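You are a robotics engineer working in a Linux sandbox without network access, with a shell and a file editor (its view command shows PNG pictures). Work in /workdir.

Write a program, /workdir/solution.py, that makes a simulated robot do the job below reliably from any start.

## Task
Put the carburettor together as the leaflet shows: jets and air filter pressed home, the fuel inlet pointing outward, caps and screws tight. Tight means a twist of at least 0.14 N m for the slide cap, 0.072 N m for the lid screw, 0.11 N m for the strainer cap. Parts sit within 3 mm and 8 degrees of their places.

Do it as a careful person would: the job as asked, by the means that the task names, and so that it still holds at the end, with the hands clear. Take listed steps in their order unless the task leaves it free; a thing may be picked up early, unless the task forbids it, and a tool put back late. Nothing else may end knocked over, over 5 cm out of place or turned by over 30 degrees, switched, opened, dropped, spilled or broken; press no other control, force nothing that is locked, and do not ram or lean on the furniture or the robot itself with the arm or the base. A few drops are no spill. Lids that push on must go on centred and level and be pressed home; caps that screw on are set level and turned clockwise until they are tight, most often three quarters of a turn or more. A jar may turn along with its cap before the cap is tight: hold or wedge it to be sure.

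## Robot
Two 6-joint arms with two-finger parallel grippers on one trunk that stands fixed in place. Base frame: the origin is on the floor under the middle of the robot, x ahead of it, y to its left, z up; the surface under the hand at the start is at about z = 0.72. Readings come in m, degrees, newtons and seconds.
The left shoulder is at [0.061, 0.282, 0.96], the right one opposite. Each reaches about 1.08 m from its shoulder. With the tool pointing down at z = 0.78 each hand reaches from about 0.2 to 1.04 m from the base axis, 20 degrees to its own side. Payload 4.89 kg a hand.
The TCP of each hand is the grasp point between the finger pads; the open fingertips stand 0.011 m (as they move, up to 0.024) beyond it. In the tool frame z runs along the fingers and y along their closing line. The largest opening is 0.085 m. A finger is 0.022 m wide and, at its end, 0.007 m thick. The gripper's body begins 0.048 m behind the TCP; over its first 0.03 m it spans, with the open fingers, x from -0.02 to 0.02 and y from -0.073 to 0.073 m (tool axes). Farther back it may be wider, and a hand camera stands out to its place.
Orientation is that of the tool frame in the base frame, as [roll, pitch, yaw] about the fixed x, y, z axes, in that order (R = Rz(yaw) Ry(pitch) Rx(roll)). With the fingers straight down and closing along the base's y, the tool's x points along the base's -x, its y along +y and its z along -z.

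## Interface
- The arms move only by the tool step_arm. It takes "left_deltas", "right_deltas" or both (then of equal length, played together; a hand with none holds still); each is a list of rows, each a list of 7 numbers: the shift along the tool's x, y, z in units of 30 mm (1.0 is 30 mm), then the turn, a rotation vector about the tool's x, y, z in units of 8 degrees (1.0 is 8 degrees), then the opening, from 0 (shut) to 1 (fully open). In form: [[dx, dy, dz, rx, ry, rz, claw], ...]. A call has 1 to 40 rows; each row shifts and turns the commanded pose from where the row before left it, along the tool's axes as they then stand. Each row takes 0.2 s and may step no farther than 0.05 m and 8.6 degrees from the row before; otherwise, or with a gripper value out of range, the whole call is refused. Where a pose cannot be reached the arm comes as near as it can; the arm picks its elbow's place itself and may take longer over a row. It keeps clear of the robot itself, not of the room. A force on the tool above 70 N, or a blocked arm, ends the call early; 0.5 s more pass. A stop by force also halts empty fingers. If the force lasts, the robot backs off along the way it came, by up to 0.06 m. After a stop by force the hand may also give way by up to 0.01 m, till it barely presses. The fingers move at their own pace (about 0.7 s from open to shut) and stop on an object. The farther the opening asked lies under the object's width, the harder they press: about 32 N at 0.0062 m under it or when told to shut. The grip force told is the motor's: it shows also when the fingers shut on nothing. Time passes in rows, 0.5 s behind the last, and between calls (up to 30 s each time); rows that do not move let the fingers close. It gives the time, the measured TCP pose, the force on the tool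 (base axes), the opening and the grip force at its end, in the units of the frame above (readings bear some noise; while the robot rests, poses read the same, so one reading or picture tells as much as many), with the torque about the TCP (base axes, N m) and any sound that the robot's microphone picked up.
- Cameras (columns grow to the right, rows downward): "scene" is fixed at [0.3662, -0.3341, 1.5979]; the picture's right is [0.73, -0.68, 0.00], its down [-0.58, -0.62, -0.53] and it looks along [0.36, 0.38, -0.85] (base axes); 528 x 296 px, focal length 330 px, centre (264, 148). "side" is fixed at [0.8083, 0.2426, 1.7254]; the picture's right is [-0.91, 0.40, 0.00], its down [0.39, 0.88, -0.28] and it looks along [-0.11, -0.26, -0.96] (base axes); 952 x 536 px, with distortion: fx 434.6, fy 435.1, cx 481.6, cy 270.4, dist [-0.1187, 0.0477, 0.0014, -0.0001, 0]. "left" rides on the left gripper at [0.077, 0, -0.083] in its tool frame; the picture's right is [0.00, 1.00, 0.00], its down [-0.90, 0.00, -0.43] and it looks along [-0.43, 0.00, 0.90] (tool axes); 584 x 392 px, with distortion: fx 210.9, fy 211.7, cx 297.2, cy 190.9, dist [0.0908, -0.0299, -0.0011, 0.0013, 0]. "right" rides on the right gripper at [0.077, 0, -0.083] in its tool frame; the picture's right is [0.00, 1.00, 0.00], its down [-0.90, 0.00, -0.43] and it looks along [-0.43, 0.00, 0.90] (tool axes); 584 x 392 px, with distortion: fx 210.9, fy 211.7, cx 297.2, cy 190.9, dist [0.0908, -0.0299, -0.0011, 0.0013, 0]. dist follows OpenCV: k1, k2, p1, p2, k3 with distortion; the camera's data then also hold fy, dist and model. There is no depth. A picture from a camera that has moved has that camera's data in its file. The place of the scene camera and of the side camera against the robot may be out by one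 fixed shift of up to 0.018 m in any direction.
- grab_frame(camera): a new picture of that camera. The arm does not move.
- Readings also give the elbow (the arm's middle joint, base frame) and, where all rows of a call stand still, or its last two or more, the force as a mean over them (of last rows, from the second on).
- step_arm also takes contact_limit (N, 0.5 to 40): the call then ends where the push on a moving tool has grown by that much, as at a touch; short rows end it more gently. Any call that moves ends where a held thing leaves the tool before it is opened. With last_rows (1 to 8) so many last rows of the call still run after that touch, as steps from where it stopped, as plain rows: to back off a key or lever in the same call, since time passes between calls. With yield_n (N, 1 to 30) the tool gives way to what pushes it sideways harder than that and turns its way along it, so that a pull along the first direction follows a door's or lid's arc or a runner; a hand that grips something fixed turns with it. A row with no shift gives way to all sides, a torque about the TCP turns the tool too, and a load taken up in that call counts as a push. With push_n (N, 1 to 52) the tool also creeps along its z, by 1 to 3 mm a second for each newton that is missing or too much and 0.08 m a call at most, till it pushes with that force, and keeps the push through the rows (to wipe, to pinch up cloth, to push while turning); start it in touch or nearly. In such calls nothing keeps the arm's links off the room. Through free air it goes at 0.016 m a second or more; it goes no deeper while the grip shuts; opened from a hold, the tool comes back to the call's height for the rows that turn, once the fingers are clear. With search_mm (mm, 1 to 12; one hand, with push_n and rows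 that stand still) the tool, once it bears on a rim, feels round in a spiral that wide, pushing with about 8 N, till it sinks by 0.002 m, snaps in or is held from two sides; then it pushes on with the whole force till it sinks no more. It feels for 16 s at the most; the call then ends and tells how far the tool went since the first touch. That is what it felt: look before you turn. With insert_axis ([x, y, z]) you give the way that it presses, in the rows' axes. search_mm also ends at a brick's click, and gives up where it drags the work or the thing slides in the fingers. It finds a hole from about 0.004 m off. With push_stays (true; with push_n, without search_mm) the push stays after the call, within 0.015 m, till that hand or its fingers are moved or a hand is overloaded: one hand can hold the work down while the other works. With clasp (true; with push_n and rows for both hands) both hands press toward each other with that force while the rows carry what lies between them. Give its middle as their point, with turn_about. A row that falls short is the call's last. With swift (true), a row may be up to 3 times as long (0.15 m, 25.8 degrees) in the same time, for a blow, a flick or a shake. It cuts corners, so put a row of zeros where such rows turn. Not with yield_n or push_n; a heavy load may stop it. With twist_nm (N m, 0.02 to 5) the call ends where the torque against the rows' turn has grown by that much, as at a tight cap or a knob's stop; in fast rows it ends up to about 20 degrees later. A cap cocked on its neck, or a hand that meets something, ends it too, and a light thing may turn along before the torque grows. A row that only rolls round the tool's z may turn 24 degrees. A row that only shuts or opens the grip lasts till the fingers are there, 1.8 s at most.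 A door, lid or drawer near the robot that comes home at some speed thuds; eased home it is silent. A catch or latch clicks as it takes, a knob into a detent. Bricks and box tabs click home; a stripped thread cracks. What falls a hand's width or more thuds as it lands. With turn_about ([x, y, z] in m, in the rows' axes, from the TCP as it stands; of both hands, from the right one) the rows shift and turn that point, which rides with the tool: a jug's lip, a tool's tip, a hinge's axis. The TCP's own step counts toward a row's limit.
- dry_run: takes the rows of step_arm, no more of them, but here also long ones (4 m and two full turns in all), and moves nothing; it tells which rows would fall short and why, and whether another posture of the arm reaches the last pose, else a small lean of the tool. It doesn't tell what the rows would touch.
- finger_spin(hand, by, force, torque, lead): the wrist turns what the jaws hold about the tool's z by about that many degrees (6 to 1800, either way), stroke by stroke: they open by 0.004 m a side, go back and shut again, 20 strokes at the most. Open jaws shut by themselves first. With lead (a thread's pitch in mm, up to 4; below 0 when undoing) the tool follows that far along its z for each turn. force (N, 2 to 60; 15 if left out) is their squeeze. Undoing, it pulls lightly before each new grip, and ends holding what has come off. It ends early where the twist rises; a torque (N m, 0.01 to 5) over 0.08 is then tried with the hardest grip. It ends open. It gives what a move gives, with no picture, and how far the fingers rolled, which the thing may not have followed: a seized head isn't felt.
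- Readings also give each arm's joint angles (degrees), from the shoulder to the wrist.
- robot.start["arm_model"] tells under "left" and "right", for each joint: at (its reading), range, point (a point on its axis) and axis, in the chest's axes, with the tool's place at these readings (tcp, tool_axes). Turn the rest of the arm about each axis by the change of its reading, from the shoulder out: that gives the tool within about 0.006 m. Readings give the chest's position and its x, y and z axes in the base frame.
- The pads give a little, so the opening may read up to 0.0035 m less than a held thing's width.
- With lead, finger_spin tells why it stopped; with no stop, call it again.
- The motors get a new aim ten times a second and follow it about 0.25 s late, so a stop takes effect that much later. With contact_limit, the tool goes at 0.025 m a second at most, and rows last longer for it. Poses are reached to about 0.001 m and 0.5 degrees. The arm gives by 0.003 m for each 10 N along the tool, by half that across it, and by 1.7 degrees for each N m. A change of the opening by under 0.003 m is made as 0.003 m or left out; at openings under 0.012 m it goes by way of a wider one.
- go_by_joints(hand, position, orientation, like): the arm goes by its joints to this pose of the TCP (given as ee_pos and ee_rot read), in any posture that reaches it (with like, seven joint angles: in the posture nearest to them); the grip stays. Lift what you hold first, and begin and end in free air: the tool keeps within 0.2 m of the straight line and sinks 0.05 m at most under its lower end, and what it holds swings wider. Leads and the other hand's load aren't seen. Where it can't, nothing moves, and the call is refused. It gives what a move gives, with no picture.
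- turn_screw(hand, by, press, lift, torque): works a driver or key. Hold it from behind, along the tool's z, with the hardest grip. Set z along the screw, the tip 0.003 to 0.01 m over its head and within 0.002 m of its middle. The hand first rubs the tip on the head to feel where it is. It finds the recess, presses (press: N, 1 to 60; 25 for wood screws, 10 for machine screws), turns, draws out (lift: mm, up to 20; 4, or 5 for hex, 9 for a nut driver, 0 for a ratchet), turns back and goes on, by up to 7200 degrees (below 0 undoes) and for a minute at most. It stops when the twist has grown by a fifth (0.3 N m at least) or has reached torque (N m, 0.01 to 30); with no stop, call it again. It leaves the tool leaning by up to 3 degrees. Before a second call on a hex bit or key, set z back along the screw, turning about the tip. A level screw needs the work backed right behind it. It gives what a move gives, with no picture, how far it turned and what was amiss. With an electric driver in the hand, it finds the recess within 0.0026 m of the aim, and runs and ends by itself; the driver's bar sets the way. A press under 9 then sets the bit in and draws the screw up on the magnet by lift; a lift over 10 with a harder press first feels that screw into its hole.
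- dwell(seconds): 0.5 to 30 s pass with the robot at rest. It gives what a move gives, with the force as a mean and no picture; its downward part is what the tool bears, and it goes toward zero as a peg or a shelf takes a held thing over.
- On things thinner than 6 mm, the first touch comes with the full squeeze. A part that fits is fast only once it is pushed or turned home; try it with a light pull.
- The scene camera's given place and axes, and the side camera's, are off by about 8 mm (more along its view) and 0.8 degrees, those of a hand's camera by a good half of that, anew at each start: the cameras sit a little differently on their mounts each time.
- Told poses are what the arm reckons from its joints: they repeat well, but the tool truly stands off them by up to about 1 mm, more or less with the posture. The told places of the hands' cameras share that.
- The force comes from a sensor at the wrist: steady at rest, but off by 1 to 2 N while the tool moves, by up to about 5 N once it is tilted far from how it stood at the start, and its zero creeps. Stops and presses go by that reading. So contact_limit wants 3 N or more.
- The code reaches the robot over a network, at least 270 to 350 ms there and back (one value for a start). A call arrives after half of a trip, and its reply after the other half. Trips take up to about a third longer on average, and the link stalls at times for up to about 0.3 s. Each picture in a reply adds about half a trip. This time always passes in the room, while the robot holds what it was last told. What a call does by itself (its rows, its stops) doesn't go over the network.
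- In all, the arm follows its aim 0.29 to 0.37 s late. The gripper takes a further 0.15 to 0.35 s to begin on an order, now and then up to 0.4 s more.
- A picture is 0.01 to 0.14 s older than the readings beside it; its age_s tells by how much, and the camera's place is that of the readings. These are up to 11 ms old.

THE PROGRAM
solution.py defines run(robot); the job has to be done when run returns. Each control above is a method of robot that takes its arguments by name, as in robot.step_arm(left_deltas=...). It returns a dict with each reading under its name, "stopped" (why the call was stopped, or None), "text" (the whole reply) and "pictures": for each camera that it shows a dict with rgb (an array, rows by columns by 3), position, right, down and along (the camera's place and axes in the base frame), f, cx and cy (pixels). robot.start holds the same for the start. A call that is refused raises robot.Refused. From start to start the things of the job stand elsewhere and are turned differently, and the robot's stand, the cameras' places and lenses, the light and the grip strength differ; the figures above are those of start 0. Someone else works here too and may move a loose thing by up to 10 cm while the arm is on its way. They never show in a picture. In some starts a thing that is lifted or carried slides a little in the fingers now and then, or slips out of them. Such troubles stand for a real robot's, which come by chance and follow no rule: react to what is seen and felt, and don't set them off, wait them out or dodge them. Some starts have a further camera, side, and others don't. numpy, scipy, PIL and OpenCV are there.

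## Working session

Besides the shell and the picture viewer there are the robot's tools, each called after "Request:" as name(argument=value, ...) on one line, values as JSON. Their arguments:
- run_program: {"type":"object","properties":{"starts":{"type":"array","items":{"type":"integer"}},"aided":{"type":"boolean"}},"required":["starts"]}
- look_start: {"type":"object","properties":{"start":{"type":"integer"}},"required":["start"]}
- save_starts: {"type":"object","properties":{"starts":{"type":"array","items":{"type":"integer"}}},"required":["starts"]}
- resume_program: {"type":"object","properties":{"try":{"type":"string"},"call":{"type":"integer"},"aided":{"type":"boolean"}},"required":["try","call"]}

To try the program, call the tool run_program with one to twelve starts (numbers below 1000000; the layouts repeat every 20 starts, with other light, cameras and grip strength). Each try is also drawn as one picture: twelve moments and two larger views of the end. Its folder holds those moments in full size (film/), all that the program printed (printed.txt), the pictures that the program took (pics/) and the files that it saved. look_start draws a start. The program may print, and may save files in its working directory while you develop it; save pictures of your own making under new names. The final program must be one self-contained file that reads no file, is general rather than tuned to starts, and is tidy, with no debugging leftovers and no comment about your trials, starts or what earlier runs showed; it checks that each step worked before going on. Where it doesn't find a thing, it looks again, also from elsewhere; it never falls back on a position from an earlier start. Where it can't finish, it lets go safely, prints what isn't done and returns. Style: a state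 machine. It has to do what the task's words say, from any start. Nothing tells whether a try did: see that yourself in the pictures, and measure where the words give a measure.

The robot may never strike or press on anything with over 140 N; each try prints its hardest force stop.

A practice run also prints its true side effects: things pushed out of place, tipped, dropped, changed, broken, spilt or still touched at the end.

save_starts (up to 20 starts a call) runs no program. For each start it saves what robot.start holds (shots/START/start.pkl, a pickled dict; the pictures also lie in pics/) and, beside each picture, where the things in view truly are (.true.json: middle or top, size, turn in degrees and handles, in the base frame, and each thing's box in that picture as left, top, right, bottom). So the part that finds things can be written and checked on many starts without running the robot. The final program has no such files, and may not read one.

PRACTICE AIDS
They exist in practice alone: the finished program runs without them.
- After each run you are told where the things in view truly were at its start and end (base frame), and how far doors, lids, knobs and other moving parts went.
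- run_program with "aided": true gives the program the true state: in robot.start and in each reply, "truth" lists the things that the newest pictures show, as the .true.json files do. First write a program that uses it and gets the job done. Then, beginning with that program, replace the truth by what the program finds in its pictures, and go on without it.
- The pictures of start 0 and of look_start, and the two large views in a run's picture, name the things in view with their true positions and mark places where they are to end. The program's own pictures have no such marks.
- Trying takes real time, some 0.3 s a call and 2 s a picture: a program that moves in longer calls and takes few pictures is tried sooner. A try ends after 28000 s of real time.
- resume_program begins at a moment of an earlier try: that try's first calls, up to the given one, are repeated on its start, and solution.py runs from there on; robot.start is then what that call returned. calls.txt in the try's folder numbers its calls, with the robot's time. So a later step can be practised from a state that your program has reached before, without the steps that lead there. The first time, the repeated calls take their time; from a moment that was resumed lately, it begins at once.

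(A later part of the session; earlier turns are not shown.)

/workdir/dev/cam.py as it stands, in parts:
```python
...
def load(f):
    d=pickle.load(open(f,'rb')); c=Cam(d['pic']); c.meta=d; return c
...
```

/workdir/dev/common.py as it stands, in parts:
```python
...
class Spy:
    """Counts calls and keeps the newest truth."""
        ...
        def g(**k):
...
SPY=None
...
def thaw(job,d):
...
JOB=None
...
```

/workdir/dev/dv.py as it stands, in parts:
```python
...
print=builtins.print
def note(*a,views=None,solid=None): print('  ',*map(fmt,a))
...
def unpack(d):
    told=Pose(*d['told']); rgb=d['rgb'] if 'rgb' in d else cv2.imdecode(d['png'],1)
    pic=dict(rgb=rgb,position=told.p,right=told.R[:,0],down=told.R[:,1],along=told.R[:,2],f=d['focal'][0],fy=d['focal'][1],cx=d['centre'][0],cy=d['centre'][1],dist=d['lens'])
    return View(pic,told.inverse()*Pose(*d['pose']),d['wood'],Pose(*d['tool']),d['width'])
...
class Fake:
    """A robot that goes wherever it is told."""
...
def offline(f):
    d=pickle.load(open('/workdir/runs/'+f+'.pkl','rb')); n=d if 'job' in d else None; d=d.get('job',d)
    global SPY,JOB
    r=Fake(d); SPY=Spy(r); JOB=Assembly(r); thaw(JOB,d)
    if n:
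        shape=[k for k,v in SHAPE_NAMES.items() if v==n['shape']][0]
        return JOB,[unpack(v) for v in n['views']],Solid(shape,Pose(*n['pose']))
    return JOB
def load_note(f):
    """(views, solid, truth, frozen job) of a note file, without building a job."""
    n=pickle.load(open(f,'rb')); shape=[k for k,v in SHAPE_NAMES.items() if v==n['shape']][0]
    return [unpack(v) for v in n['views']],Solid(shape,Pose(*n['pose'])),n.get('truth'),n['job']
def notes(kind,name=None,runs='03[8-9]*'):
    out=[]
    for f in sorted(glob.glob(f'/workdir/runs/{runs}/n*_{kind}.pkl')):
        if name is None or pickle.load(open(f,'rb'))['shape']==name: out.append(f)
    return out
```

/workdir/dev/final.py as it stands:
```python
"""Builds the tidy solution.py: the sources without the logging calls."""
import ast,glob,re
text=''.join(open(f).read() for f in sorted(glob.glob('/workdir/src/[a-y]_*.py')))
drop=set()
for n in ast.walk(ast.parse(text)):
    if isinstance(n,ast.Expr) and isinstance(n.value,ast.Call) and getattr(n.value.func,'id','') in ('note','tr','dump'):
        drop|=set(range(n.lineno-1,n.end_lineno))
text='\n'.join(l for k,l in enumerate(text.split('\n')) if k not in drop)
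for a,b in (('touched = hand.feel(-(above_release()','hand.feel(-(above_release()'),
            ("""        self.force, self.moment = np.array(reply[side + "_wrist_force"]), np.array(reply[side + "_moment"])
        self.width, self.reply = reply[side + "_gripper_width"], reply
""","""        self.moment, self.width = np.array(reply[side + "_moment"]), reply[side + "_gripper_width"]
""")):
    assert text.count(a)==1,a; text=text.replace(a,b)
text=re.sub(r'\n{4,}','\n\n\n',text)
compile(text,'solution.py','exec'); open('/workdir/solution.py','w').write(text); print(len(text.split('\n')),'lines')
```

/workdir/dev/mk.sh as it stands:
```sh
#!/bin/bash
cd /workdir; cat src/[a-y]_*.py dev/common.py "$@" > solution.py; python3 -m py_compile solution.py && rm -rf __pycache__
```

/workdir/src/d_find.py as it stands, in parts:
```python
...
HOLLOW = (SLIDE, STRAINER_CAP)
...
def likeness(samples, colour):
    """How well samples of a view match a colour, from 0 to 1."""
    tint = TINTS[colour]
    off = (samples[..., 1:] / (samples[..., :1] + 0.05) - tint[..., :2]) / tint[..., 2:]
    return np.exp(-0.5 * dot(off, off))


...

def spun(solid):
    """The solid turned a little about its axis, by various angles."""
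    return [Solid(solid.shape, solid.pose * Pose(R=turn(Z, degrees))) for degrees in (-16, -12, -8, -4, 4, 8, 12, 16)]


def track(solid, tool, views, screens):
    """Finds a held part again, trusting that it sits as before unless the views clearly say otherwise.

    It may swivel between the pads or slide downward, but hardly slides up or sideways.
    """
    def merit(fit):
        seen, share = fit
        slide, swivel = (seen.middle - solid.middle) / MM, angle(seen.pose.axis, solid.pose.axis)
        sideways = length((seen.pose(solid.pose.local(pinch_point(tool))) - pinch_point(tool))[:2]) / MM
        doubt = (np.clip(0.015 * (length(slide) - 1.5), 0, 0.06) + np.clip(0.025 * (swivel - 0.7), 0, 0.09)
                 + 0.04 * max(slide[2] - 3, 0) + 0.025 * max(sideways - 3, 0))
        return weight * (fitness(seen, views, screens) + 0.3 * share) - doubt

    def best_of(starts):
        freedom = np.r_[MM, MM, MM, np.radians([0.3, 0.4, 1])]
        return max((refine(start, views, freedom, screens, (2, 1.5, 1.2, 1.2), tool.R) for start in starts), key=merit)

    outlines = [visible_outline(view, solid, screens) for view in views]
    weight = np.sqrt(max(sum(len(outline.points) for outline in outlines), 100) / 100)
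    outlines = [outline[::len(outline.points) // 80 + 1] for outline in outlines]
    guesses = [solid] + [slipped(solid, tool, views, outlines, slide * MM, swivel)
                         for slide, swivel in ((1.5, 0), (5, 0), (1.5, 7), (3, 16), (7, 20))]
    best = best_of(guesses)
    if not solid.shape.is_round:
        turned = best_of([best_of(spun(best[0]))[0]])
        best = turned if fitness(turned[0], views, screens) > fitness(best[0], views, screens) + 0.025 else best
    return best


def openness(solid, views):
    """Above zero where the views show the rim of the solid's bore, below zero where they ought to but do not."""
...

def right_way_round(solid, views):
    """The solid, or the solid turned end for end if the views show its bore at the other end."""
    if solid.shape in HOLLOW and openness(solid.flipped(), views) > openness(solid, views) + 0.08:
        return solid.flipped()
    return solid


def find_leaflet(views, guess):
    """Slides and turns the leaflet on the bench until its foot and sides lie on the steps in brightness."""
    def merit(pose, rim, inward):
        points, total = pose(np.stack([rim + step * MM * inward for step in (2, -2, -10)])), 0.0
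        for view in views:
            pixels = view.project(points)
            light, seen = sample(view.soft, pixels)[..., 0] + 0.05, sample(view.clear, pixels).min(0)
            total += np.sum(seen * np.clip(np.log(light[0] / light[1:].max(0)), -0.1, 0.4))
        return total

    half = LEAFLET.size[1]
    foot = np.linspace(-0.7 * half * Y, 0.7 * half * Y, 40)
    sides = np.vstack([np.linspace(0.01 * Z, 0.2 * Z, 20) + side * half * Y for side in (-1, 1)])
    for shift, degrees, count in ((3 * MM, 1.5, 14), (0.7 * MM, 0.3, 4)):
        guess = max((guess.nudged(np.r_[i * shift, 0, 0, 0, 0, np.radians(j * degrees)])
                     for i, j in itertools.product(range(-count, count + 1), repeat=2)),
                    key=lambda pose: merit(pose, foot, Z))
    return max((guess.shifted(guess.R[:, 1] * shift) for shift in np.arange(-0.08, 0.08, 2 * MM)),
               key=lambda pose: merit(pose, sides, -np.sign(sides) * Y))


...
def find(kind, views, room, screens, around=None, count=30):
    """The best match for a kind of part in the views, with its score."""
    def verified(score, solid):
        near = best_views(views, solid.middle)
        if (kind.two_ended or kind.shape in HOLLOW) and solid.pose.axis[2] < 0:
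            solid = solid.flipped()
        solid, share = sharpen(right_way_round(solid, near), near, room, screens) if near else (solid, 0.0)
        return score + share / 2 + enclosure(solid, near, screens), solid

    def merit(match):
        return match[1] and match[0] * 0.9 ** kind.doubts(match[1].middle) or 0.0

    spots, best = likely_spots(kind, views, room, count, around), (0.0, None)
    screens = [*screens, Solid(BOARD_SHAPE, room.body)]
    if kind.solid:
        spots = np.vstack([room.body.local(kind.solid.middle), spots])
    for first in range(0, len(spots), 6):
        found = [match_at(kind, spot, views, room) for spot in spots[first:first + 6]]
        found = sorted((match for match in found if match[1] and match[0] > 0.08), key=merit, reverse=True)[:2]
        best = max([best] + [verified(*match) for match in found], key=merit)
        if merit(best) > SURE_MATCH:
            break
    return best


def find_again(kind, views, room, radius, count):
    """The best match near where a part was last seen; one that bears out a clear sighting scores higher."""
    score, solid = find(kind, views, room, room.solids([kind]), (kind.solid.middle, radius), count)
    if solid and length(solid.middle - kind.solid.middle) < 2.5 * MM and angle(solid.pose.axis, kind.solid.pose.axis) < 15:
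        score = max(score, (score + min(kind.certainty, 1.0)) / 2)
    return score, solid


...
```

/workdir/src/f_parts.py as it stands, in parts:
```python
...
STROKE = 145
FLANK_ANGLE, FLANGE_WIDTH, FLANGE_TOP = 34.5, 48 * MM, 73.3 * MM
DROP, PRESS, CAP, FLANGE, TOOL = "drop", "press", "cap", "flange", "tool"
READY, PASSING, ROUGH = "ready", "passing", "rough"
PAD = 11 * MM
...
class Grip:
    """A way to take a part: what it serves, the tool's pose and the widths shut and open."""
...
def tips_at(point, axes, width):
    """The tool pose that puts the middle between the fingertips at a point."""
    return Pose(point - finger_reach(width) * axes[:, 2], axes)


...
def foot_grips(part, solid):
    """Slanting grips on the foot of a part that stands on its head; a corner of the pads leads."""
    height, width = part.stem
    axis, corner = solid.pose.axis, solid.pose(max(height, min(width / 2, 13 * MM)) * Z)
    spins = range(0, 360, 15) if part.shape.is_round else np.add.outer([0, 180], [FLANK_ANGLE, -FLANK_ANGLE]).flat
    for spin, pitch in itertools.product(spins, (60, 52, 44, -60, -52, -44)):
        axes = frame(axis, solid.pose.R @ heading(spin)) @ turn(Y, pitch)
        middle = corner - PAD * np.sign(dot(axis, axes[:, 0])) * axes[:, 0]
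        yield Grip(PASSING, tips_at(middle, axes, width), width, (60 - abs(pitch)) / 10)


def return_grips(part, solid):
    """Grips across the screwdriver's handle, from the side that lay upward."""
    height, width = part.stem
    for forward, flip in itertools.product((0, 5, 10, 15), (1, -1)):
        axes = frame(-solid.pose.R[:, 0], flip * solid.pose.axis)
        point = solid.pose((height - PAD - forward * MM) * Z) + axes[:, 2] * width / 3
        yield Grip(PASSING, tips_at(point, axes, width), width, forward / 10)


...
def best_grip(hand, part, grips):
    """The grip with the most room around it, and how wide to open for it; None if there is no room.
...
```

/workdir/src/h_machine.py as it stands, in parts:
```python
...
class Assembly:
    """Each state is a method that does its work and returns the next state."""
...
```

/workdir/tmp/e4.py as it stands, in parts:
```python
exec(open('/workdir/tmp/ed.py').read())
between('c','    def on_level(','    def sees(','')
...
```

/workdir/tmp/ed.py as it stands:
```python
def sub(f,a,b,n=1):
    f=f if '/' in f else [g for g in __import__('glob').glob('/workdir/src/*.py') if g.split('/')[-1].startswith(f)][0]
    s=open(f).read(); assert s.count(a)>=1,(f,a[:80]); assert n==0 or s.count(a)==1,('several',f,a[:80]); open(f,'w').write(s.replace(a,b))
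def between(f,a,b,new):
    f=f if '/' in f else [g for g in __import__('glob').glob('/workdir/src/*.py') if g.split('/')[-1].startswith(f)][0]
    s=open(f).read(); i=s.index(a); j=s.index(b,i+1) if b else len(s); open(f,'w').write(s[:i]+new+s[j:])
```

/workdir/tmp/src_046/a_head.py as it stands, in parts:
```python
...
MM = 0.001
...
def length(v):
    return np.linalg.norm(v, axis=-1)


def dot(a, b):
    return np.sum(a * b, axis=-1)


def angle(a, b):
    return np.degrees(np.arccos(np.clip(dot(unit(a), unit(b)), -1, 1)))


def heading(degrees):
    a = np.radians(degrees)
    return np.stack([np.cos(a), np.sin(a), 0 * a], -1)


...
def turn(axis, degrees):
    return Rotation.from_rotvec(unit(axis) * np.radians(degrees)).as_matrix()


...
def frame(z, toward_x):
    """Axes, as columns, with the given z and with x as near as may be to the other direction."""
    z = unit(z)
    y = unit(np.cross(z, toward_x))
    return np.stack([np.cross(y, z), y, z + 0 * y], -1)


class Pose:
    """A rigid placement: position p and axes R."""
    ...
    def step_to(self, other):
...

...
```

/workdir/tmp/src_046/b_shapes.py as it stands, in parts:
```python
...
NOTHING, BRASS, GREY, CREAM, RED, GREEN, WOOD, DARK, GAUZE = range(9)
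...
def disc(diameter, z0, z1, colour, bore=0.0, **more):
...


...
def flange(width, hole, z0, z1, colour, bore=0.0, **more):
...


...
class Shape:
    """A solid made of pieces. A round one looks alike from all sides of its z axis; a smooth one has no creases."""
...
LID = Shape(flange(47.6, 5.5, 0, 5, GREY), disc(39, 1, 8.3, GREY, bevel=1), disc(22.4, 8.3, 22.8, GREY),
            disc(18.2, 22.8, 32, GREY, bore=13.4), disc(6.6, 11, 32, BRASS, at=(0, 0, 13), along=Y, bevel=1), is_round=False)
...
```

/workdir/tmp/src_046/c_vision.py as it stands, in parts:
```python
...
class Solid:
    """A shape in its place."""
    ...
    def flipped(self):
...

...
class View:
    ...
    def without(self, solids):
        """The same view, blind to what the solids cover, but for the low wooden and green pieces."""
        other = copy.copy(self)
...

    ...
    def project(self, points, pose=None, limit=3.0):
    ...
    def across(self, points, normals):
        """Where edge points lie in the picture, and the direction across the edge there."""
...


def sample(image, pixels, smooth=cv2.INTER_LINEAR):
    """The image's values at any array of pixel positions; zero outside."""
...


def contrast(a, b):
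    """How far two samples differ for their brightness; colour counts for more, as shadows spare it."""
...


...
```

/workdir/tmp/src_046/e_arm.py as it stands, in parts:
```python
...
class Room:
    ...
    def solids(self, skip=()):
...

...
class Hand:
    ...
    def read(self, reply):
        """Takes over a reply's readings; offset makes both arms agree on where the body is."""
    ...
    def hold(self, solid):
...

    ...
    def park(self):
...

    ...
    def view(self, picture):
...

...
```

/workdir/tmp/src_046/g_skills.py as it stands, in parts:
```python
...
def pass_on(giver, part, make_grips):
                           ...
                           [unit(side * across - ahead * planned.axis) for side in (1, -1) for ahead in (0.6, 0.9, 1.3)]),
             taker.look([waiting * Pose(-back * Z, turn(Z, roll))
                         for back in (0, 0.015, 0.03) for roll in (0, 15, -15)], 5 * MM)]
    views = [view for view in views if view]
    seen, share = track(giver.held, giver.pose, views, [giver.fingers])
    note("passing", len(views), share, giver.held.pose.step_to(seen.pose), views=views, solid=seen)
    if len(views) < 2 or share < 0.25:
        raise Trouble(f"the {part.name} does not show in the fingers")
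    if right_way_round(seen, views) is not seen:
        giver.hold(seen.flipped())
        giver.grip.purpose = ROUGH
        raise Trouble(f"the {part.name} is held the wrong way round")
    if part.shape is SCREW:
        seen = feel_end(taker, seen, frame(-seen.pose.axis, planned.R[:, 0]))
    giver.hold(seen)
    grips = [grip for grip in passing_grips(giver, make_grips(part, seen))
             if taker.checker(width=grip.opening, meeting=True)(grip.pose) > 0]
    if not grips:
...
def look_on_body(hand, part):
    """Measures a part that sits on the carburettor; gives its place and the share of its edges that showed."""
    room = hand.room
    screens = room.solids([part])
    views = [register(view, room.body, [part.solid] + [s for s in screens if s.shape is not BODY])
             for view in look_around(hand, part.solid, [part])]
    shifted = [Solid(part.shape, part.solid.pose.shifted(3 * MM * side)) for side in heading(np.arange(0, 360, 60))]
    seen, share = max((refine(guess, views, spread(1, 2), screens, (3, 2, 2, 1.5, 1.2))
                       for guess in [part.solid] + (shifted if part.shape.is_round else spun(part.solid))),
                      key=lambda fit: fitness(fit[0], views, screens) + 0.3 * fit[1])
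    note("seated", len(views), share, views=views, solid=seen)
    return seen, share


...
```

View /workdir/tmp/a.png

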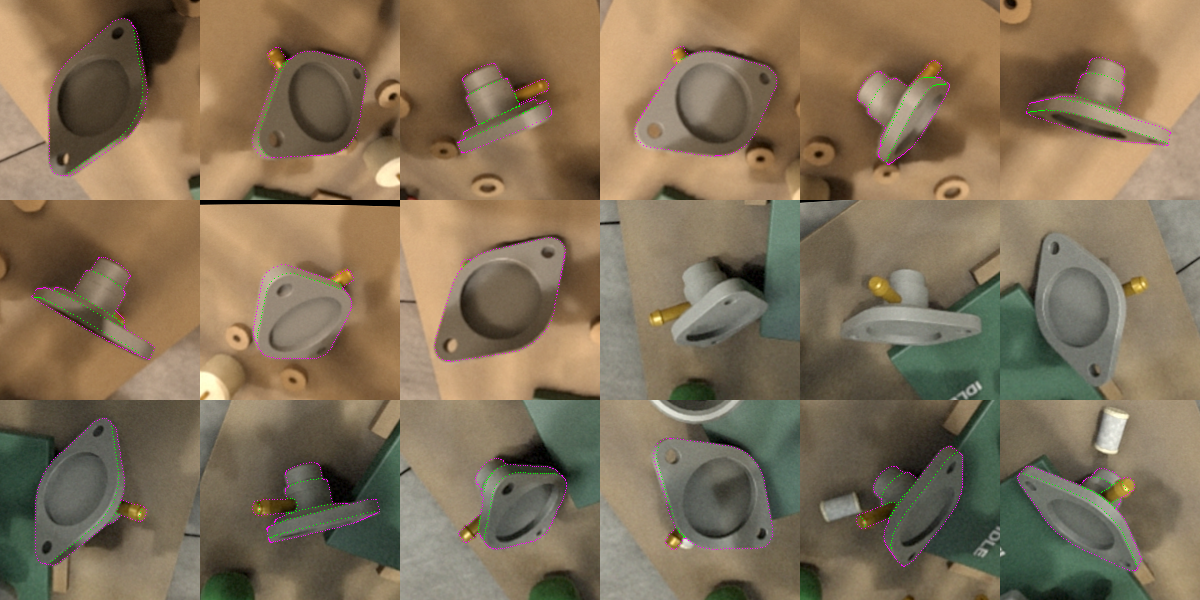

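```bash
cd /workdir && python3 - <<'EOF'
exec(open('tmp/ed.py').read())
between('d','def right_way_round(','def find_leaflet(','''def brassiness(lid, views):
    """How much brass the views show where the lid's inlet ought to be."""
    points = lid.pose(np.linspace((0, 25, 13), (0, 30, 13), 4) * MM)
    return sum(likeness(sample(view.soft, view.project(points)), BRASS).mean() for view in views)


def right_way_round(solid, views):
    """The solid, or its twin if the views show its bore at the other end or its inlet on the other side."""
    if solid.shape in HOLLOW and openness(solid.flipped(), views) > openness(solid, views) + 0.08:
        return solid.flipped()
    if solid.shape is LID:
        twin = spun(solid, [180])[0]
        return twin if brassiness(twin, views) > brassiness(solid, views) + 0.3 else solid
    return solid


''')
between('d','def spun(','def track(','''def spun(solid, angles=(-16, -12, -8, -4, 4, 8, 12, 16)):
    """The solid turned about its axis by each of the angles."""
    return [Solid(solid.shape, solid.pose * Pose(R=turn(Z, degrees))) for degrees in angles]


''')
sub('d','match[0] > 0.08','match[0] > 0.03')
sub('g','''    if right_way_round(seen, views) is not seen:
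        giver.hold(seen.flipped())''','''    if right_way_round(seen, views) is not seen:
        giver.hold(right_way_round(seen, views))''')
sub('g','''    note("seated", len(views), share, views=views, solid=seen)
    return seen, share''','''    note("seated", len(views), share, views=views, solid=seen)
    return (right_way_round(seen, views) if part.shape is LID else seen), share''')
between('f','''    axis, corner = solid.pose.axis, solid.pose(max(height''','''def return_grips''','''    axis, corner = solid.pose.axis, solid.pose(max(height, min(width / 2, 13 * MM)) * Z)
    ways = [(spin, width) for spin in range(0, 180, 15)] if part.shape.is_round else [
        (FLANK_ANGLE, FLANGE_WIDTH), (-FLANK_ANGLE, FLANGE_WIDTH), (90, FLANGE_LENGTH)]
    for (spin, width), flip, pitch in itertools.product(ways, (0, 180), (60, 52, 44, -60, -52, -44)):
        axes = frame(axis, solid.pose.R @ heading(spin + flip)) @ turn(Y, pitch)
        middle = corner - PAD * np.sign(dot(axis, axes[:, 0])) * axes[:, 0]
        yield Grip(PASSING, tips_at(middle, axes, width), width, (60 - abs(pitch)) / 10)


''')
sub('f','FLANK_ANGLE, FLANGE_WIDTH, FLANGE_TOP = 34.5, 48 * MM, 73.3 * MM','FLANK_ANGLE, FLANGE_WIDTH, FLANGE_LENGTH, FLANGE_TOP = 34.5, 48 * MM, 74 * MM, 73.3 * MM')
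EOF
grep -n "^def flange" -A3 src/b_shapes.py
cat > tmp/t19.py <<'EOF'
exec(open('/workdir/dev/dv.py').read())
for kind in ('locate','seated','passing'):
    M=[]
    for f in notes(kind,'chamber lid','04[3-6]*'):
        views,solid,T,job=load_note(f)
        a,b=brassiness(solid,views),brassiness(spun(solid,[180])[0],views); M.append((round(float(a-b),2),round(float(b),2),f[14:33]))
    print(kind,len(M),sorted(M)[:5])
for f in ('046_start112/n0112_locate','046_start110/n0046_locate','046_start119/n0132_locate'):
    views,solid,T,job=load_note('/workdir/runs/'+f+'.pkl'); out=[]
    for bore in (30,31,32,33,34,35,36):
        ring=solid.pose(heading(np.arange(0,360,10))*bore/2*MM); n=heading(np.arange(0,360,10))@solid.pose.R.T; c=[]
        for v in views:
            if angle(-solid.pose.axis,v.pose.p-solid.middle)<55:
                p,a=v.across(ring,n); c.append(contrast(sample(v.soft,p+a*.6),sample(v.soft,p-a*.6)).mean())
        out.append(round(float(np.mean(c)),3))
    print(out)
job,views,solid=offline('046_start119/n0048_locate'); part=job.part; part.solid=solid
for h in job.hands:
    h.other.park(); g=best_grip(h,part,foot_grips(part,solid)); print(g and (g.width,g.opening,g.cost,angle(g.pose.axis,-Z)))
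EOF
python3 tmp/t19.py
```

```text
115:def flange(width, hole, z0, z1, colour, bore=0.0, **more):
116-    return Piece("flange", (width / 2, hole / 2), z0, z1, colour, bore / 2, **more)
117-
118-
locate 54 [(-0.06, 0.06, '046_start119/n0312_'), (0.0, 0.04, '046_start119/n0308_'), (0.09, 0.0, '046_start119/n0205_'), (0.09, 0.0, '046_start119/n0211_'), (0.48, 0.05, '046_start110/n0046_')]
seated 31 [(2.04, 0.04, '043_start75/n0569_s'), (2.15, 0.08, '043_start69/n0570_s'), (2.17, 0.03, '044_start114/n0559_'), (2.2, 0.07, '045_start101/n0584_'), (2.24, 0.01, '044_start119/n0550_')]
passing 7 [(0.77, 0.11, '046_start110/n0021_'), (0.98, 0.01, '046_start119/n0023_'), (1.32, 0.04, '046_start112/n0032_'), (1.74, 0.01, '046_start111/n0026_'), (1.74, 0.02, '046_start111/n0065_')]
[0.042, 0.047, 0.059, 0.076, 0.08, 0.077, 0.145]
[0.133, 0.114, 0.084, 0.077, 0.103, 0.166, 0.238]
[0.048, 0.048, 0.05, 0.049, 0.056, 0.081, 0.12]
(0.074, 0.085, 0.0, np.float64(12.177074809888014))
(0.074, 0.085, 0.0, np.float64(12.177074809888014))
```

```bash
cd /workdir && python3 - <<'EOF'
exec(open('tmp/ed.py').read())
between('b','LID = Shape(','SCREW = ','''LID = Shape(flange(47.6, 5.5, 0, 5, GREY, bore=36.4, bore_span=(-1, 3.5), mouths=(0, 1)), disc(39, 3.5, 8.3, GREY, bevel=1),
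            disc(22.4, 8.3, 22.8, GREY), disc(18.2, 22.8, 32, GREY, bore=13.4),
            disc(6.6, 11, 32, BRASS, at=(0, 0, 13), along=Y, bevel=1), is_round=False)
''')
EOF
cat > tmp/t20.py <<'EOF'
exec(open('/workdir/dev/dv.py').read())
import multiprocessing as mp
def one(f):
    n=pickle.load(open(f,'rb')); d=n['job']
    global SPY,JOB
    r=Fake(d); SPY=Spy(r); job=JOB=Assembly(SPY); thaw(job,d); room=job.room
    part=job.part; ref=Solid(part.shape,Pose(*n['pose']))
    views=[unpack(v).without(room.solids([part])) for v in n['views']]
    t=time.time()
    s,so=find_again(part,views,room,0.015+part.shape.reach/2,2)
    e=ref.pose.step_to(so.pose) if so else np.zeros(6)
    old=[l for l in open(os.path.dirname(f)+'/log.txt') if l.strip().startswith(f'{int(f.split("/n")[1][:4])}: locate')]
    return f'{f[14:32]} {s:.2f} (was {old[0].split()[3]}) off {length(e[:3])*1e3:.1f} {np.degrees(length(e[3:])):.1f} tilt {angle(ref.pose.axis,Z):.0f} {time.time()-t:.1f}s'
fs=notes('locate','chamber lid','045*')+[f'/workdir/runs/046_start{x}.pkl' for x in ('110/n0046_locate','111/n0052_locate','112/n0106_locate','112/n0112_locate','112/n0059_locate failed','119/n0111_locate')]
with mp.Pool(2) as p:
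    for r in p.imap(one,fs): print(r,flush=True)
EOF
time python3 tmp/t20.py
```

```text
045_start101/n0472 0.86 (was 0.84) off 0.0 0.0 tilt 0 4.5s
045_start101/n0492 1.17 (was 1.17) off 0.0 0.1 tilt 17 13.0s
045_start101/n0498 1.31 (was 1.31) off 0.0 0.1 tilt 18 11.3s
045_start101/n0515 1.21 (was 1.21) off 0.0 0.0 tilt 18 4.5s
045_start101/n0534 1.28 (was 1.28) off 0.0 0.0 tilt 0 4.5s
045_start102/n0456 1.36 (was 1.35) off 0.0 0.0 tilt 0 2.4s
045_start103/n0482 0.78 (was 0.77) off 0.1 0.1 tilt 0 2.4s
045_start104/n0469 0.86 (was 0.86) off 0.0 0.0 tilt 22 2.6s
045_start104/n0486 0.94 (was 0.94) off 0.0 0.0 tilt 18 2.9s
045_start105/n0493 1.20 (was 1.16) off 0.0 0.0 tilt 0 1.9s
045_start106/n0462 1.21 (was 1.21) off 0.0 0.0 tilt 0 2.0s
045_start107/n0474 1.24 (was 1.24) off 0.0 0.0 tilt 0 2.5s
045_start108/n0457 0.77 (was 0.79) off 0.1 0.2 tilt 22 2.6s
045_start108/n0480 1.24 (was 1.24) off 0.0 0.0 tilt 0 2.7s
045_start109/n0575 1.14 (was 1.14) off 0.0 0.0 tilt 0 3.6s
046_start110/n0046 1.23 (was 1.14) off 0.1 0.1 tilt 180 3.0s
046_start111/n0052 0.83 (was 0.86) off 0.0 0.1 tilt 121 2.7s
046_start112/n0106 0.61 (was 0.57) off 0.2 0.6 tilt 129 2.1s
046_start112/n0112 0.75 (was 0.73) off 0.4 0.2 tilt 130 2.7s
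046_start112/n0059 0.51 (was 0.32) off 127.6 125.1 tilt 117 2.1s
046_start119/n0111 1.20 (was 1.14) off 0.3 0.5 tilt 144 4.0s
real	0m44.383s
user	1m15.534s
sys	0m2.093s
```

```bash
cd /workdir && python3 dev/final.py && python3 dev/lint.py; cp -r src tmp/src_047; dev/mk.sh dev/full.py; tail -3 solution.py
```

```text
2259 lines
undefined set()
[]
    print('   ',tag,'tips',np.round(h.room.body.local(h.tips)*1e3,1),'roll',round(h.roll(h.pose)),'F',h.force,'M',h.moment,'w',h.width,h.reply[h.side+'_grasp_force'])
def run(robot):
    play(*begin(robot))
```

Request:
run_program(starts=[120,121,122,123,124,125,126,127,128,129])

```text
start 120: the program ran to its end; ended at 2822 s after 913 calls; force stops 0; side effects: none; picture: runs/047_start120/film.png
truly, at the start (base frame, m): throttle slide middle [0.785, -0.166, 0.75], turned -142.0 degrees; slide spring middle [0.857, -0.116, 0.748], turned -158.0 degrees; float middle [0.844, 0.086, 0.749], turned -90.0 degrees; lid gasket middle [0.79, 0.275, 0.745], turned -90.0 degrees; chamber lid middle [0.78, 0.349, 0.748], turned -90.0 degrees; fuel strainer middle [0.646, 0.027, 0.742], turned -49.0 degrees; slide cap middle [0.845, -0.199, 0.743], turned 178.0 degrees; main jet middle [0.817, -0.066, 0.737], turned 27.0 degrees; idle jet middle [0.77, -0.087, 0.736], turned -54.0 degrees; air filter middle [0.718, -0.283, 0.753], turned 73.0 degrees; lid screw middle [0.689, -0.084, 0.735], turned -34.0 degrees; lid screw middle [0.672, 0.249, 0.735], turned 99.0 degrees; strainer cap middle [0.763, 0.407, 0.741], turned -177.0 degrees; carburettor body middle [0.74, 0.05, 0.775], turned -90.0 degrees; cross screwdriver middle [0.63, -0.185, 0.747], turned -90.0 degrees; carburettor board middle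 [0.725, 0.05, 0.739], turned -90.0 degrees
truly, at the end (base frame, m): lid gasket middle [0.74, 0.104, 0.807], turned -90.0 degrees; chamber lid middle [0.74, 0.108, 0.823], turned -89.0 degrees; slide cap middle [0.74, 0.05, 0.821], turned 64.0 degrees; main jet middle [0.754, 0.016, 0.793], turned -119.0 degrees; idle jet middle [0.726, 0.016, 0.797], turned 163.0 degrees; air filter middle [0.688, 0.05, 0.815], turned -81.0 degrees; lid screw middle [0.71, 0.104, 0.808], turned 179.0 degrees; strainer cap middle [0.74, 0.104, 0.841], turned 162.0 degrees; cross screwdriver middle [0.631, -0.184, 0.747], turned -90.0 degrees

start 121: the program ran to its end; ended at 2987 s after 969 calls; force stops 0; side effects: none; picture: runs/047_start121/film.png
truly, at the start (base frame, m): throttle slide middle [0.791, 0.086, 0.75], turned -98.0 degrees; slide spring middle [0.715, -0.035, 0.748], turned -142.0 degrees; float middle [0.8, 0.139, 0.749], turned 155.0 degrees; lid gasket middle [0.74, 0.375, 0.745], turned -90.0 degrees; chamber lid middle [0.724, 0.471, 0.748], turned 165.0 degrees; fuel strainer middle [0.637, 0.419, 0.742], turned 144.0 degrees; slide cap middle [0.582, 0.056, 0.743], turned 59.0 degrees; main jet middle [0.721, -0.064, 0.737], turned -56.0 degrees; idle jet middle [0.794, -0.02, 0.736], turned 24.0 degrees; air filter middle [0.669, -0.151, 0.753], turned -165.0 degrees; lid screw middle [0.703, 0.556, 0.723], turned 128.0 degrees; lid screw middle [0.593, 0.207, 0.735], turned -144.0 degrees; strainer cap middle [0.655, 0.53, 0.741], turned 98.0 degrees; cross screwdriver middle [0.58, -0.085, 0.747], turned -90.0 degrees; carburettor body middle [0.69, 0.15, 0.775], turned -90.0 degrees; carburettor board middle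 [0.675, 0.15, 0.739], turned -90.0 degrees
truly, at the end (base frame, m): lid gasket middle [0.69, 0.202, 0.807], turned 90.0 degrees; chamber lid middle [0.69, 0.207, 0.823], turned -89.0 degrees; slide cap middle [0.69, 0.149, 0.821], turned 6.0 degrees; main jet middle [0.704, 0.115, 0.793], turned -150.0 degrees; idle jet middle [0.676, 0.115, 0.797], turned -164.0 degrees; air filter middle [0.638, 0.149, 0.815], turned 70.0 degrees; lid screw middle [0.66, 0.203, 0.808], turned 84.0 degrees; lid screw middle [0.72, 0.203, 0.808], turned -175.0 degrees; strainer cap middle [0.69, 0.203, 0.841], turned 46.0 degrees; old engine middle [0.685, -0.606, 0.852], turned -90.0 degrees; cross screwdriver middle [0.579, -0.086, 0.747], turned -90.0 degrees

start 122: the program ran to its end; ended at 3664 s after 1141 calls; force stops 0; side effects: none; picture: runs/047_start122/film.png
truly, at the start (base frame, m): throttle slide middle [0.777, -0.079, 0.75], turned -36.0 degrees; slide spring middle [0.834, 0.071, 0.748], turned -147.0 degrees; float middle [0.743, 0.214, 0.749], turned 136.0 degrees; lid gasket middle [0.79, 0.275, 0.745], turned -90.0 degrees; chamber lid middle [0.839, 0.383, 0.748], turned 143.0 degrees; fuel strainer middle [0.691, 0.264, 0.742], turned -84.0 degrees; slide cap middle [0.697, -0.159, 0.743], turned 20.0 degrees; main jet middle [0.849, -0.146, 0.737], turned 14.0 degrees; idle jet middle [0.861, -0.033, 0.736], turned 84.0 degrees; air filter middle [0.753, -0.283, 0.753], turned -117.0 degrees; lid screw middle [0.639, 0.17, 0.735], turned 90.0 degrees; lid screw middle [0.721, 0.33, 0.735], turned 90.0 degrees; strainer cap middle [0.758, 0.482, 0.73], turned -104.0 degrees; cross screwdriver middle [0.63, -0.185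, 0.747], turned -90.0 degrees; carburettor body middle [0.74, 0.05, 0.775], turned -90.0 degrees; carburettor board middle [0.725, 0.05, 0.739], turned -90.0 degrees
truly, at the end (base frame, m): lid gasket middle [0.74, 0.103, 0.807], turned -91.0 degrees; chamber lid middle [0.74, 0.107, 0.823], turned -89.0 degrees; slide cap middle [0.74, 0.049, 0.821], turned -131.0 degrees; main jet middle [0.754, 0.015, 0.793], turned -116.0 degrees; idle jet middle [0.726, 0.015, 0.797], turned -165.0 degrees; air filter middle [0.688, 0.049, 0.815], turned 82.0 degrees; lid screw middle [0.71, 0.103, 0.808], turned 131.0 degrees; strainer cap middle [0.74, 0.103, 0.841], turned -112.0 degrees; cross screwdriver middle [0.631, -0.184, 0.747], turned -89.0 degrees

start 123: the program ran to its end; ended at 3082 s after 996 calls; force stops 0; side effects: none; picture: runs/047_start123/film.png
truly, at the start (base frame, m): throttle slide middle [0.772, -0.037, 0.75], turned 35.0 degrees; slide spring middle [0.789, 0.125, 0.748], turned 8.0 degrees; float middle [0.795, 0.315, 0.749], turned 116.0 degrees; lid gasket middle [0.74, 0.375, 0.745], turned -90.0 degrees; chamber lid middle [0.738, 0.529, 0.748], turned 179.0 degrees; fuel strainer middle [0.787, 0.446, 0.742], turned -94.0 degrees; slide cap middle [0.743, -0.214, 0.743], turned 73.0 degrees; main jet middle [0.793, 0.005, 0.737], turned -55.0 degrees; idle jet middle [0.833, 0.079, 0.724], turned -157.0 degrees; air filter middle [0.669, -0.189, 0.753], turned 142.0 degrees; lid screw middle [0.664, 0.468, 0.735], turned 84.0 degrees; lid screw middle [0.816, 0.457, 0.729], turned -25.0 degrees; strainer cap middle [0.582, 0.37, 0.741], turned -150.0 degrees; carburettor body middle [0.69, 0.15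, 0.775], turned -90.0 degrees; carburettor board middle [0.675, 0.15, 0.739], turned -90.0 degrees; leaflet middle [0.941, 0.217, 0.853], turned -91.0 degrees
truly, at the end (base frame, m): lid gasket middle [0.69, 0.205, 0.807], turned -90.0 degrees; chamber lid middle [0.69, 0.209, 0.823], turned -90.0 degrees; slide cap middle [0.69, 0.151, 0.821], turned 58.0 degrees; main jet middle [0.704, 0.117, 0.793], turned -150.0 degrees; idle jet middle [0.676, 0.117, 0.797], turned 105.0 degrees; air filter middle [0.638, 0.151, 0.815], turned 13.0 degrees; lid screw middle [0.66, 0.205, 0.808], turned 89.0 degrees; lid screw middle [0.72, 0.205, 0.808], turned -175.0 degrees; strainer cap middle [0.69, 0.205, 0.841], turned -175.0 degrees; old engine middle [0.686, -0.606, 0.852], turned -90.0 degrees; cross screwdriver middle [0.583, -0.084, 0.747], turned -91.0 degrees

start 124: the program ran to its end; ended at 3052 s after 985 calls; force stops 0; side effects: none; picture: runs/047_start124/film.png
truly, at the start (base frame, m): throttle slide middle [0.792, 0.137, 0.75], turned 97.0 degrees; slide spring middle [0.684, -0.113, 0.748], turned -175.0 degrees; float middle [0.779, 0.204, 0.749], turned -18.0 degrees; lid gasket middle [0.74, 0.275, 0.745], turned -90.0 degrees; chamber lid middle [0.827, 0.368, 0.742], turned 175.0 degrees; fuel strainer middle [0.741, 0.357, 0.742], turned -174.0 degrees; slide cap middle [0.825, -0.204, 0.737], turned 134.0 degrees; main jet middle [0.802, -0.061, 0.737], turned 6.0 degrees; idle jet middle [0.741, -0.083, 0.736], turned 49.0 degrees; air filter middle [0.723, -0.281, 0.753], turned -107.0 degrees; lid screw middle [0.625, 0.234, 0.735], turned 59.0 degrees; lid screw middle [0.584, 0.23, 0.735], turned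 -149.0 degrees; strainer cap middle [0.647, 0.435, 0.741], turned -58.0 degrees; cross screwdriver middle [0.58, -0.185, 0.747], turned -90.0 degrees; carburettor body middle [0.69, 0.05, 0.775], turned -90.0 degrees; carburettor board middle [0.675, 0.05, 0.739], turned -90.0 degrees
truly, at the end (base frame, m): lid gasket middle [0.69, 0.104, 0.807], turned -90.0 degrees; chamber lid middle [0.69, 0.108, 0.823], turned -90.0 degrees; slide cap middle [0.689, 0.05, 0.821], turned 45.0 degrees; main jet middle [0.703, 0.016, 0.793], turned -121.0 degrees; idle jet middle [0.675, 0.016, 0.797], turned 161.0 degrees; air filter middle [0.637, 0.05, 0.815], turned 96.0 degrees; lid screw middle [0.659, 0.104, 0.808], turned 98.0 degrees; strainer cap middle [0.689, 0.104, 0.841], turned 105.0 degrees; cross screwdriver middle [0.581, -0.184, 0.747], turned -90.0 degrees

start 125: the program ran to its end; ended at 2944 s after 964 calls; force stops 0; side effects: none; picture: runs/047_start125/film.png
truly, at the start (base frame, m): throttle slide middle [0.673, -0.011, 0.75], turned 161.0 degrees; slide spring middle [0.74, 0.031, 0.748], turned 147.0 degrees; float middle [0.616, 0.369, 0.749], turned 168.0 degrees; lid gasket middle [0.69, 0.375, 0.745], turned -90.0 degrees; chamber lid middle [0.68, 0.449, 0.748], turned -90.0 degrees; fuel strainer middle [0.759, 0.446, 0.742], turned -126.0 degrees; slide cap middle [0.738, -0.103, 0.743], turned -169.0 degrees; main jet middle [0.732, 0.093, 0.737], turned -34.0 degrees; idle jet middle [0.735, 0.165, 0.736], turned 11.0 degrees; air filter middle [0.645, -0.192, 0.753], turned 102.0 degrees; lid screw middle [0.57, 0.265, 0.735], turned 130.0 degrees; lid screw middle [0.665, 0.52, 0.735], turned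 62.0 degrees; strainer cap middle [0.548, 0.371, 0.741], turned 74.0 degrees; cross screwdriver middle [0.53, -0.085, 0.747], turned -90.0 degrees; carburettor body middle [0.64, 0.15, 0.775], turned -90.0 degrees; leaflet middle [0.888, 0.183, 0.853], turned -93.0 degrees
truly, at the end (base frame, m): lid gasket middle [0.64, 0.205, 0.807], turned 91.0 degrees; chamber lid middle [0.64, 0.208, 0.823], turned -89.0 degrees; slide cap middle [0.64, 0.15, 0.821], turned 89.0 degrees; main jet middle [0.655, 0.116, 0.793], turned -122.0 degrees; idle jet middle [0.627, 0.116, 0.797], turned 168.0 degrees; air filter middle [0.588, 0.15, 0.815], turned -24.0 degrees; lid screw middle [0.61, 0.204, 0.808], turned 118.0 degrees; lid screw middle [0.67, 0.204, 0.808], turned 70.0 degrees; strainer cap middle [0.64, 0.204, 0.841], turned 9.0 degrees; old engine middle [0.635, -0.606, 0.852], turned -90.0 degrees; cross screwdriver middle [0.532, -0.084, 0.747], turned -89.0 degrees; carburettor body middle [0.64, 0.15, 0.775], turned -90.0 degrees; carburettor board middle [0.625, 0.15, 0.739], turned -90.0 degrees

start 126: the program ran to its end; ended at 2805 s after 949 calls; force stops 0; side effects: none; picture: runs/047_start126/film.png
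truly, at the start (base frame, m): throttle slide middle [0.744, -0.028, 0.75], turned -61.0 degrees; slide spring middle [0.738, -0.095, 0.748], turned 84.0 degrees; float middle [0.681, 0.211, 0.749], turned -54.0 degrees; lid gasket middle [0.69, 0.275, 0.745], turned -90.0 degrees; chamber lid middle [0.557, 0.202, 0.748], turned 3.0 degrees; fuel strainer middle [0.535, 0.028, 0.742], turned 9.0 degrees; slide cap middle [0.59, -0.273, 0.743], turned -109.0 degrees; main jet middle [0.66, -0.133, 0.737], turned 76.0 degrees; idle jet middle [0.746, -0.066, 0.736], turned 26.0 degrees; air filter middle [0.67, -0.314, 0.753], turned -168.0 degrees; lid screw middle [0.541, 0.31, 0.735], turned 165.0 degrees; lid screw middle [0.551, 0.116, 0.735], turned 30.0 degrees; strainer cap middle [0.69, 0.374, 0.741], turned 129.0 degrees; cross screwdriver middle [0.53, -0.185, 0.747], turned -90.0 degrees; carburettor body middle [0.64, 0.05, 0.775], turned -90.0 degrees; leaflet middle [0.91, 0.013, 0.853], turned -91.0 degrees
truly, at the end (base frame, m): lid gasket middle [0.641, 0.103, 0.807], turned 90.0 degrees; chamber lid middle [0.641, 0.107, 0.823], turned -90.0 degrees; slide cap middle [0.641, 0.05, 0.821], turned 155.0 degrees; main jet middle [0.655, 0.015, 0.793], turned -150.0 degrees; idle jet middle [0.627, 0.016, 0.797], turned 164.0 degrees; air filter middle [0.589, 0.05, 0.815], turned 35.0 degrees; lid screw middle [0.671, 0.103, 0.808], turned 137.0 degrees; lid screw middle [0.611, 0.104, 0.808], turned 94.0 degrees; strainer cap middle [0.641, 0.103, 0.841], turned 101.0 degrees; cross screwdriver middle [0.531, -0.184, 0.747], turned -90.0 degrees; old engine middle [0.635, -0.706, 0.852], turned -90.0 degrees

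start 127: the program ran to its end; ended at 3650 s after 1120 calls; force stops 0; side effects: none; picture: runs/047_start127/film.png
truly, at the start (base frame, m): throttle slide middle [0.751, -0.034, 0.75], turned 149.0 degrees; slide spring middle [0.739, 0.048, 0.748], turned -102.0 degrees; float middle [0.669, 0.238, 0.749], turned -136.0 degrees; lid gasket middle [0.69, 0.325, 0.745], turned -90.0 degrees; chamber lid middle [0.612, 0.465, 0.748], turned 121.0 degrees; fuel strainer middle [0.721, 0.405, 0.742], turned 147.0 degrees; slide cap middle [0.726, -0.185, 0.743], turned 61.0 degrees; main jet middle [0.619, -0.086, 0.737], turned -62.0 degrees; idle jet middle [0.752, -0.104, 0.736], turned 23.0 degrees; air filter middle [0.64, -0.213, 0.753], turned -15.0 degrees; lid screw middle [0.701, 0.451, 0.735], turned 104.0 degrees; lid screw middle [0.697, 0.473, 0.735], turned 51.0 degrees; strainer cap middle [0.56, 0.25, 0.741], turned -24.0 degrees; cross screwdriver middle [0.53, -0.135, 0.747], turned -90.0 degrees; carburettor body middle [0.64, 0.1, 0.775], turned -90.0 degrees; mudguard middle [0.803, -0.549, 0.789], turned -90.0 degrees
truly, at the end (base frame, m): lid gasket middle [0.641, 0.153, 0.807], turned -90.0 degrees; chamber lid middle [0.641, 0.157, 0.823], turned -90.0 degrees; fuel strainer middle [0.64, 0.155, 0.845], turned -139.0 degrees; slide cap middle [0.64, 0.099, 0.821], turned -44.0 degrees; main jet middle [0.654, 0.065, 0.793], turned -152.0 degrees; idle jet middle [0.626, 0.065, 0.797], turned -167.0 degrees; air filter middle [0.64, -0.213, 0.753], turned -15.0 degrees; lid screw middle [0.611, 0.153, 0.808], turned 74.0 degrees; strainer cap middle [0.56, 0.25, 0.741], turned -24.0 degrees; cross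 screwdriver middle [0.533, -0.134, 0.747], turned -91.0 degrees; old engine middle [0.635, -0.656, 0.852], turned -90.0 degrees; carburettor body middle [0.64, 0.099, 0.775], turned -90.0 degrees

start 128: the program ran to its end; ended at 3095 s after 994 calls; force stops 0; side effects: none; picture: runs/047_start128/film.png
truly, at the start (base frame, m): throttle slide middle [0.734, -0.021, 0.75], turned -65.0 degrees; slide spring middle [0.796, -0.007, 0.748], turned -133.0 degrees; float middle [0.704, 0.238, 0.749], turned 77.0 degrees; lid gasket middle [0.74, 0.325, 0.745], turned -90.0 degrees; chamber lid middle [0.72, 0.5, 0.745], turned 102.0 degrees; fuel strainer middle [0.585, 0.273, 0.742], turned -21.0 degrees; slide cap middle [0.781, -0.186, 0.743], turned -13.0 degrees; main jet middle [0.72, -0.073, 0.737], turned 27.0 degrees; idle jet middle [0.7, -0.04, 0.736], turned 2.0 degrees; air filter middle [0.704, -0.175, 0.753], turned 116.0 degrees; lid screw middle [0.585, 0.096, 0.735], turned -160.0 degrees; lid screw middle [0.624, 0.352, 0.735], turned 21.0 degrees; strainer cap middle [0.796, 0.455, 0.741], turned 102.0 degrees; cross screwdriver middle [0.58, -0.135, 0.747], turned -90.0 degrees; carburettor body middle [0.69, 0.1, 0.775], turned -90.0 degrees; carburettor board middle [0.675, 0.1, 0.739], turned -90.0 degrees
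truly, at the end (base frame, m): lid gasket middle [0.69, 0.153, 0.807], turned -90.0 degrees; chamber lid middle [0.689, 0.157, 0.823], turned -89.0 degrees; slide cap middle [0.69, 0.099, 0.821], turned -45.0 degrees; main jet middle [0.704, 0.065, 0.793], turned -146.0 degrees; idle jet middle [0.676, 0.065, 0.797], turned 168.0 degrees; air filter middle [0.638, 0.099, 0.815], turned -10.0 degrees; lid screw middle [0.719, 0.153, 0.808], turned -156.0 degrees; lid screw middle [0.659, 0.153, 0.808], turned 159.0 degrees; strainer cap middle [0.689, 0.153, 0.841], turned 50.0 degrees; cross screwdriver middle [0.579, -0.136, 0.747], turned -90.0 degrees; old engine middle [0.685, -0.656, 0.852], turned -90.0 degrees

start 129: the program ran to its end; ended at 3022 s after 974 calls; force stops 0; side effects: none; picture: runs/047_start129/film.png
truly, at the start (base frame, m): throttle slide middle [0.782, -0.168, 0.75], turned -148.0 degrees; slide spring middle [0.783, 0.073, 0.748], turned -115.0 degrees; float middle [0.783, -0.086, 0.749], turned 43.0 degrees; lid gasket middle [0.74, 0.275, 0.745], turned -90.0 degrees; chamber lid middle [0.794, 0.361, 0.748], turned -1.0 degrees; fuel strainer middle [0.634, 0.398, 0.742], turned 9.0 degrees; slide cap middle [0.704, -0.209, 0.743], turned -11.0 degrees; main jet middle [0.687, -0.064, 0.737], turned -102.0 degrees; idle jet middle [0.781, 0.045, 0.736], turned 0.0 degrees; air filter middle [0.707, -0.295, 0.753], turned -88.0 degrees; lid screw middle [0.757, 0.436, 0.735], turned 112.0 degrees; lid screw middle [0.689, 0.317, 0.735], turned -1.0 degrees; strainer cap middle [0.689, 0.406, 0.741], turned 43.0 degrees; cross screwdriver middle [0.58, -0.185, 0.747], turned -90.0 degrees; carburettor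 body middle [0.69, 0.05, 0.775], turned -90.0 degrees; carburettor board middle [0.675, 0.05, 0.739], turned -90.0 degrees
truly, at the end (base frame, m): lid gasket middle [0.69, 0.103, 0.807], turned -90.0 degrees; chamber lid middle [0.69, 0.107, 0.823], turned -90.0 degrees; slide cap middle [0.69, 0.049, 0.821], turned -161.0 degrees; main jet middle [0.704, 0.015, 0.793], turned -118.0 degrees; idle jet middle [0.676, 0.015, 0.797], turned 147.0 degrees; air filter middle [0.638, 0.049, 0.815], turned 120.0 degrees; lid screw middle [0.66, 0.103, 0.808], turned 60.0 degrees; lid screw middle [0.72, 0.103, 0.808], turned 104.0 degrees; strainer cap middle [0.69, 0.103, 0.841], turned 15.0 degrees; cross screwdriver middle [0.581, -0.185, 0.747], turned -90.0 degrees
```

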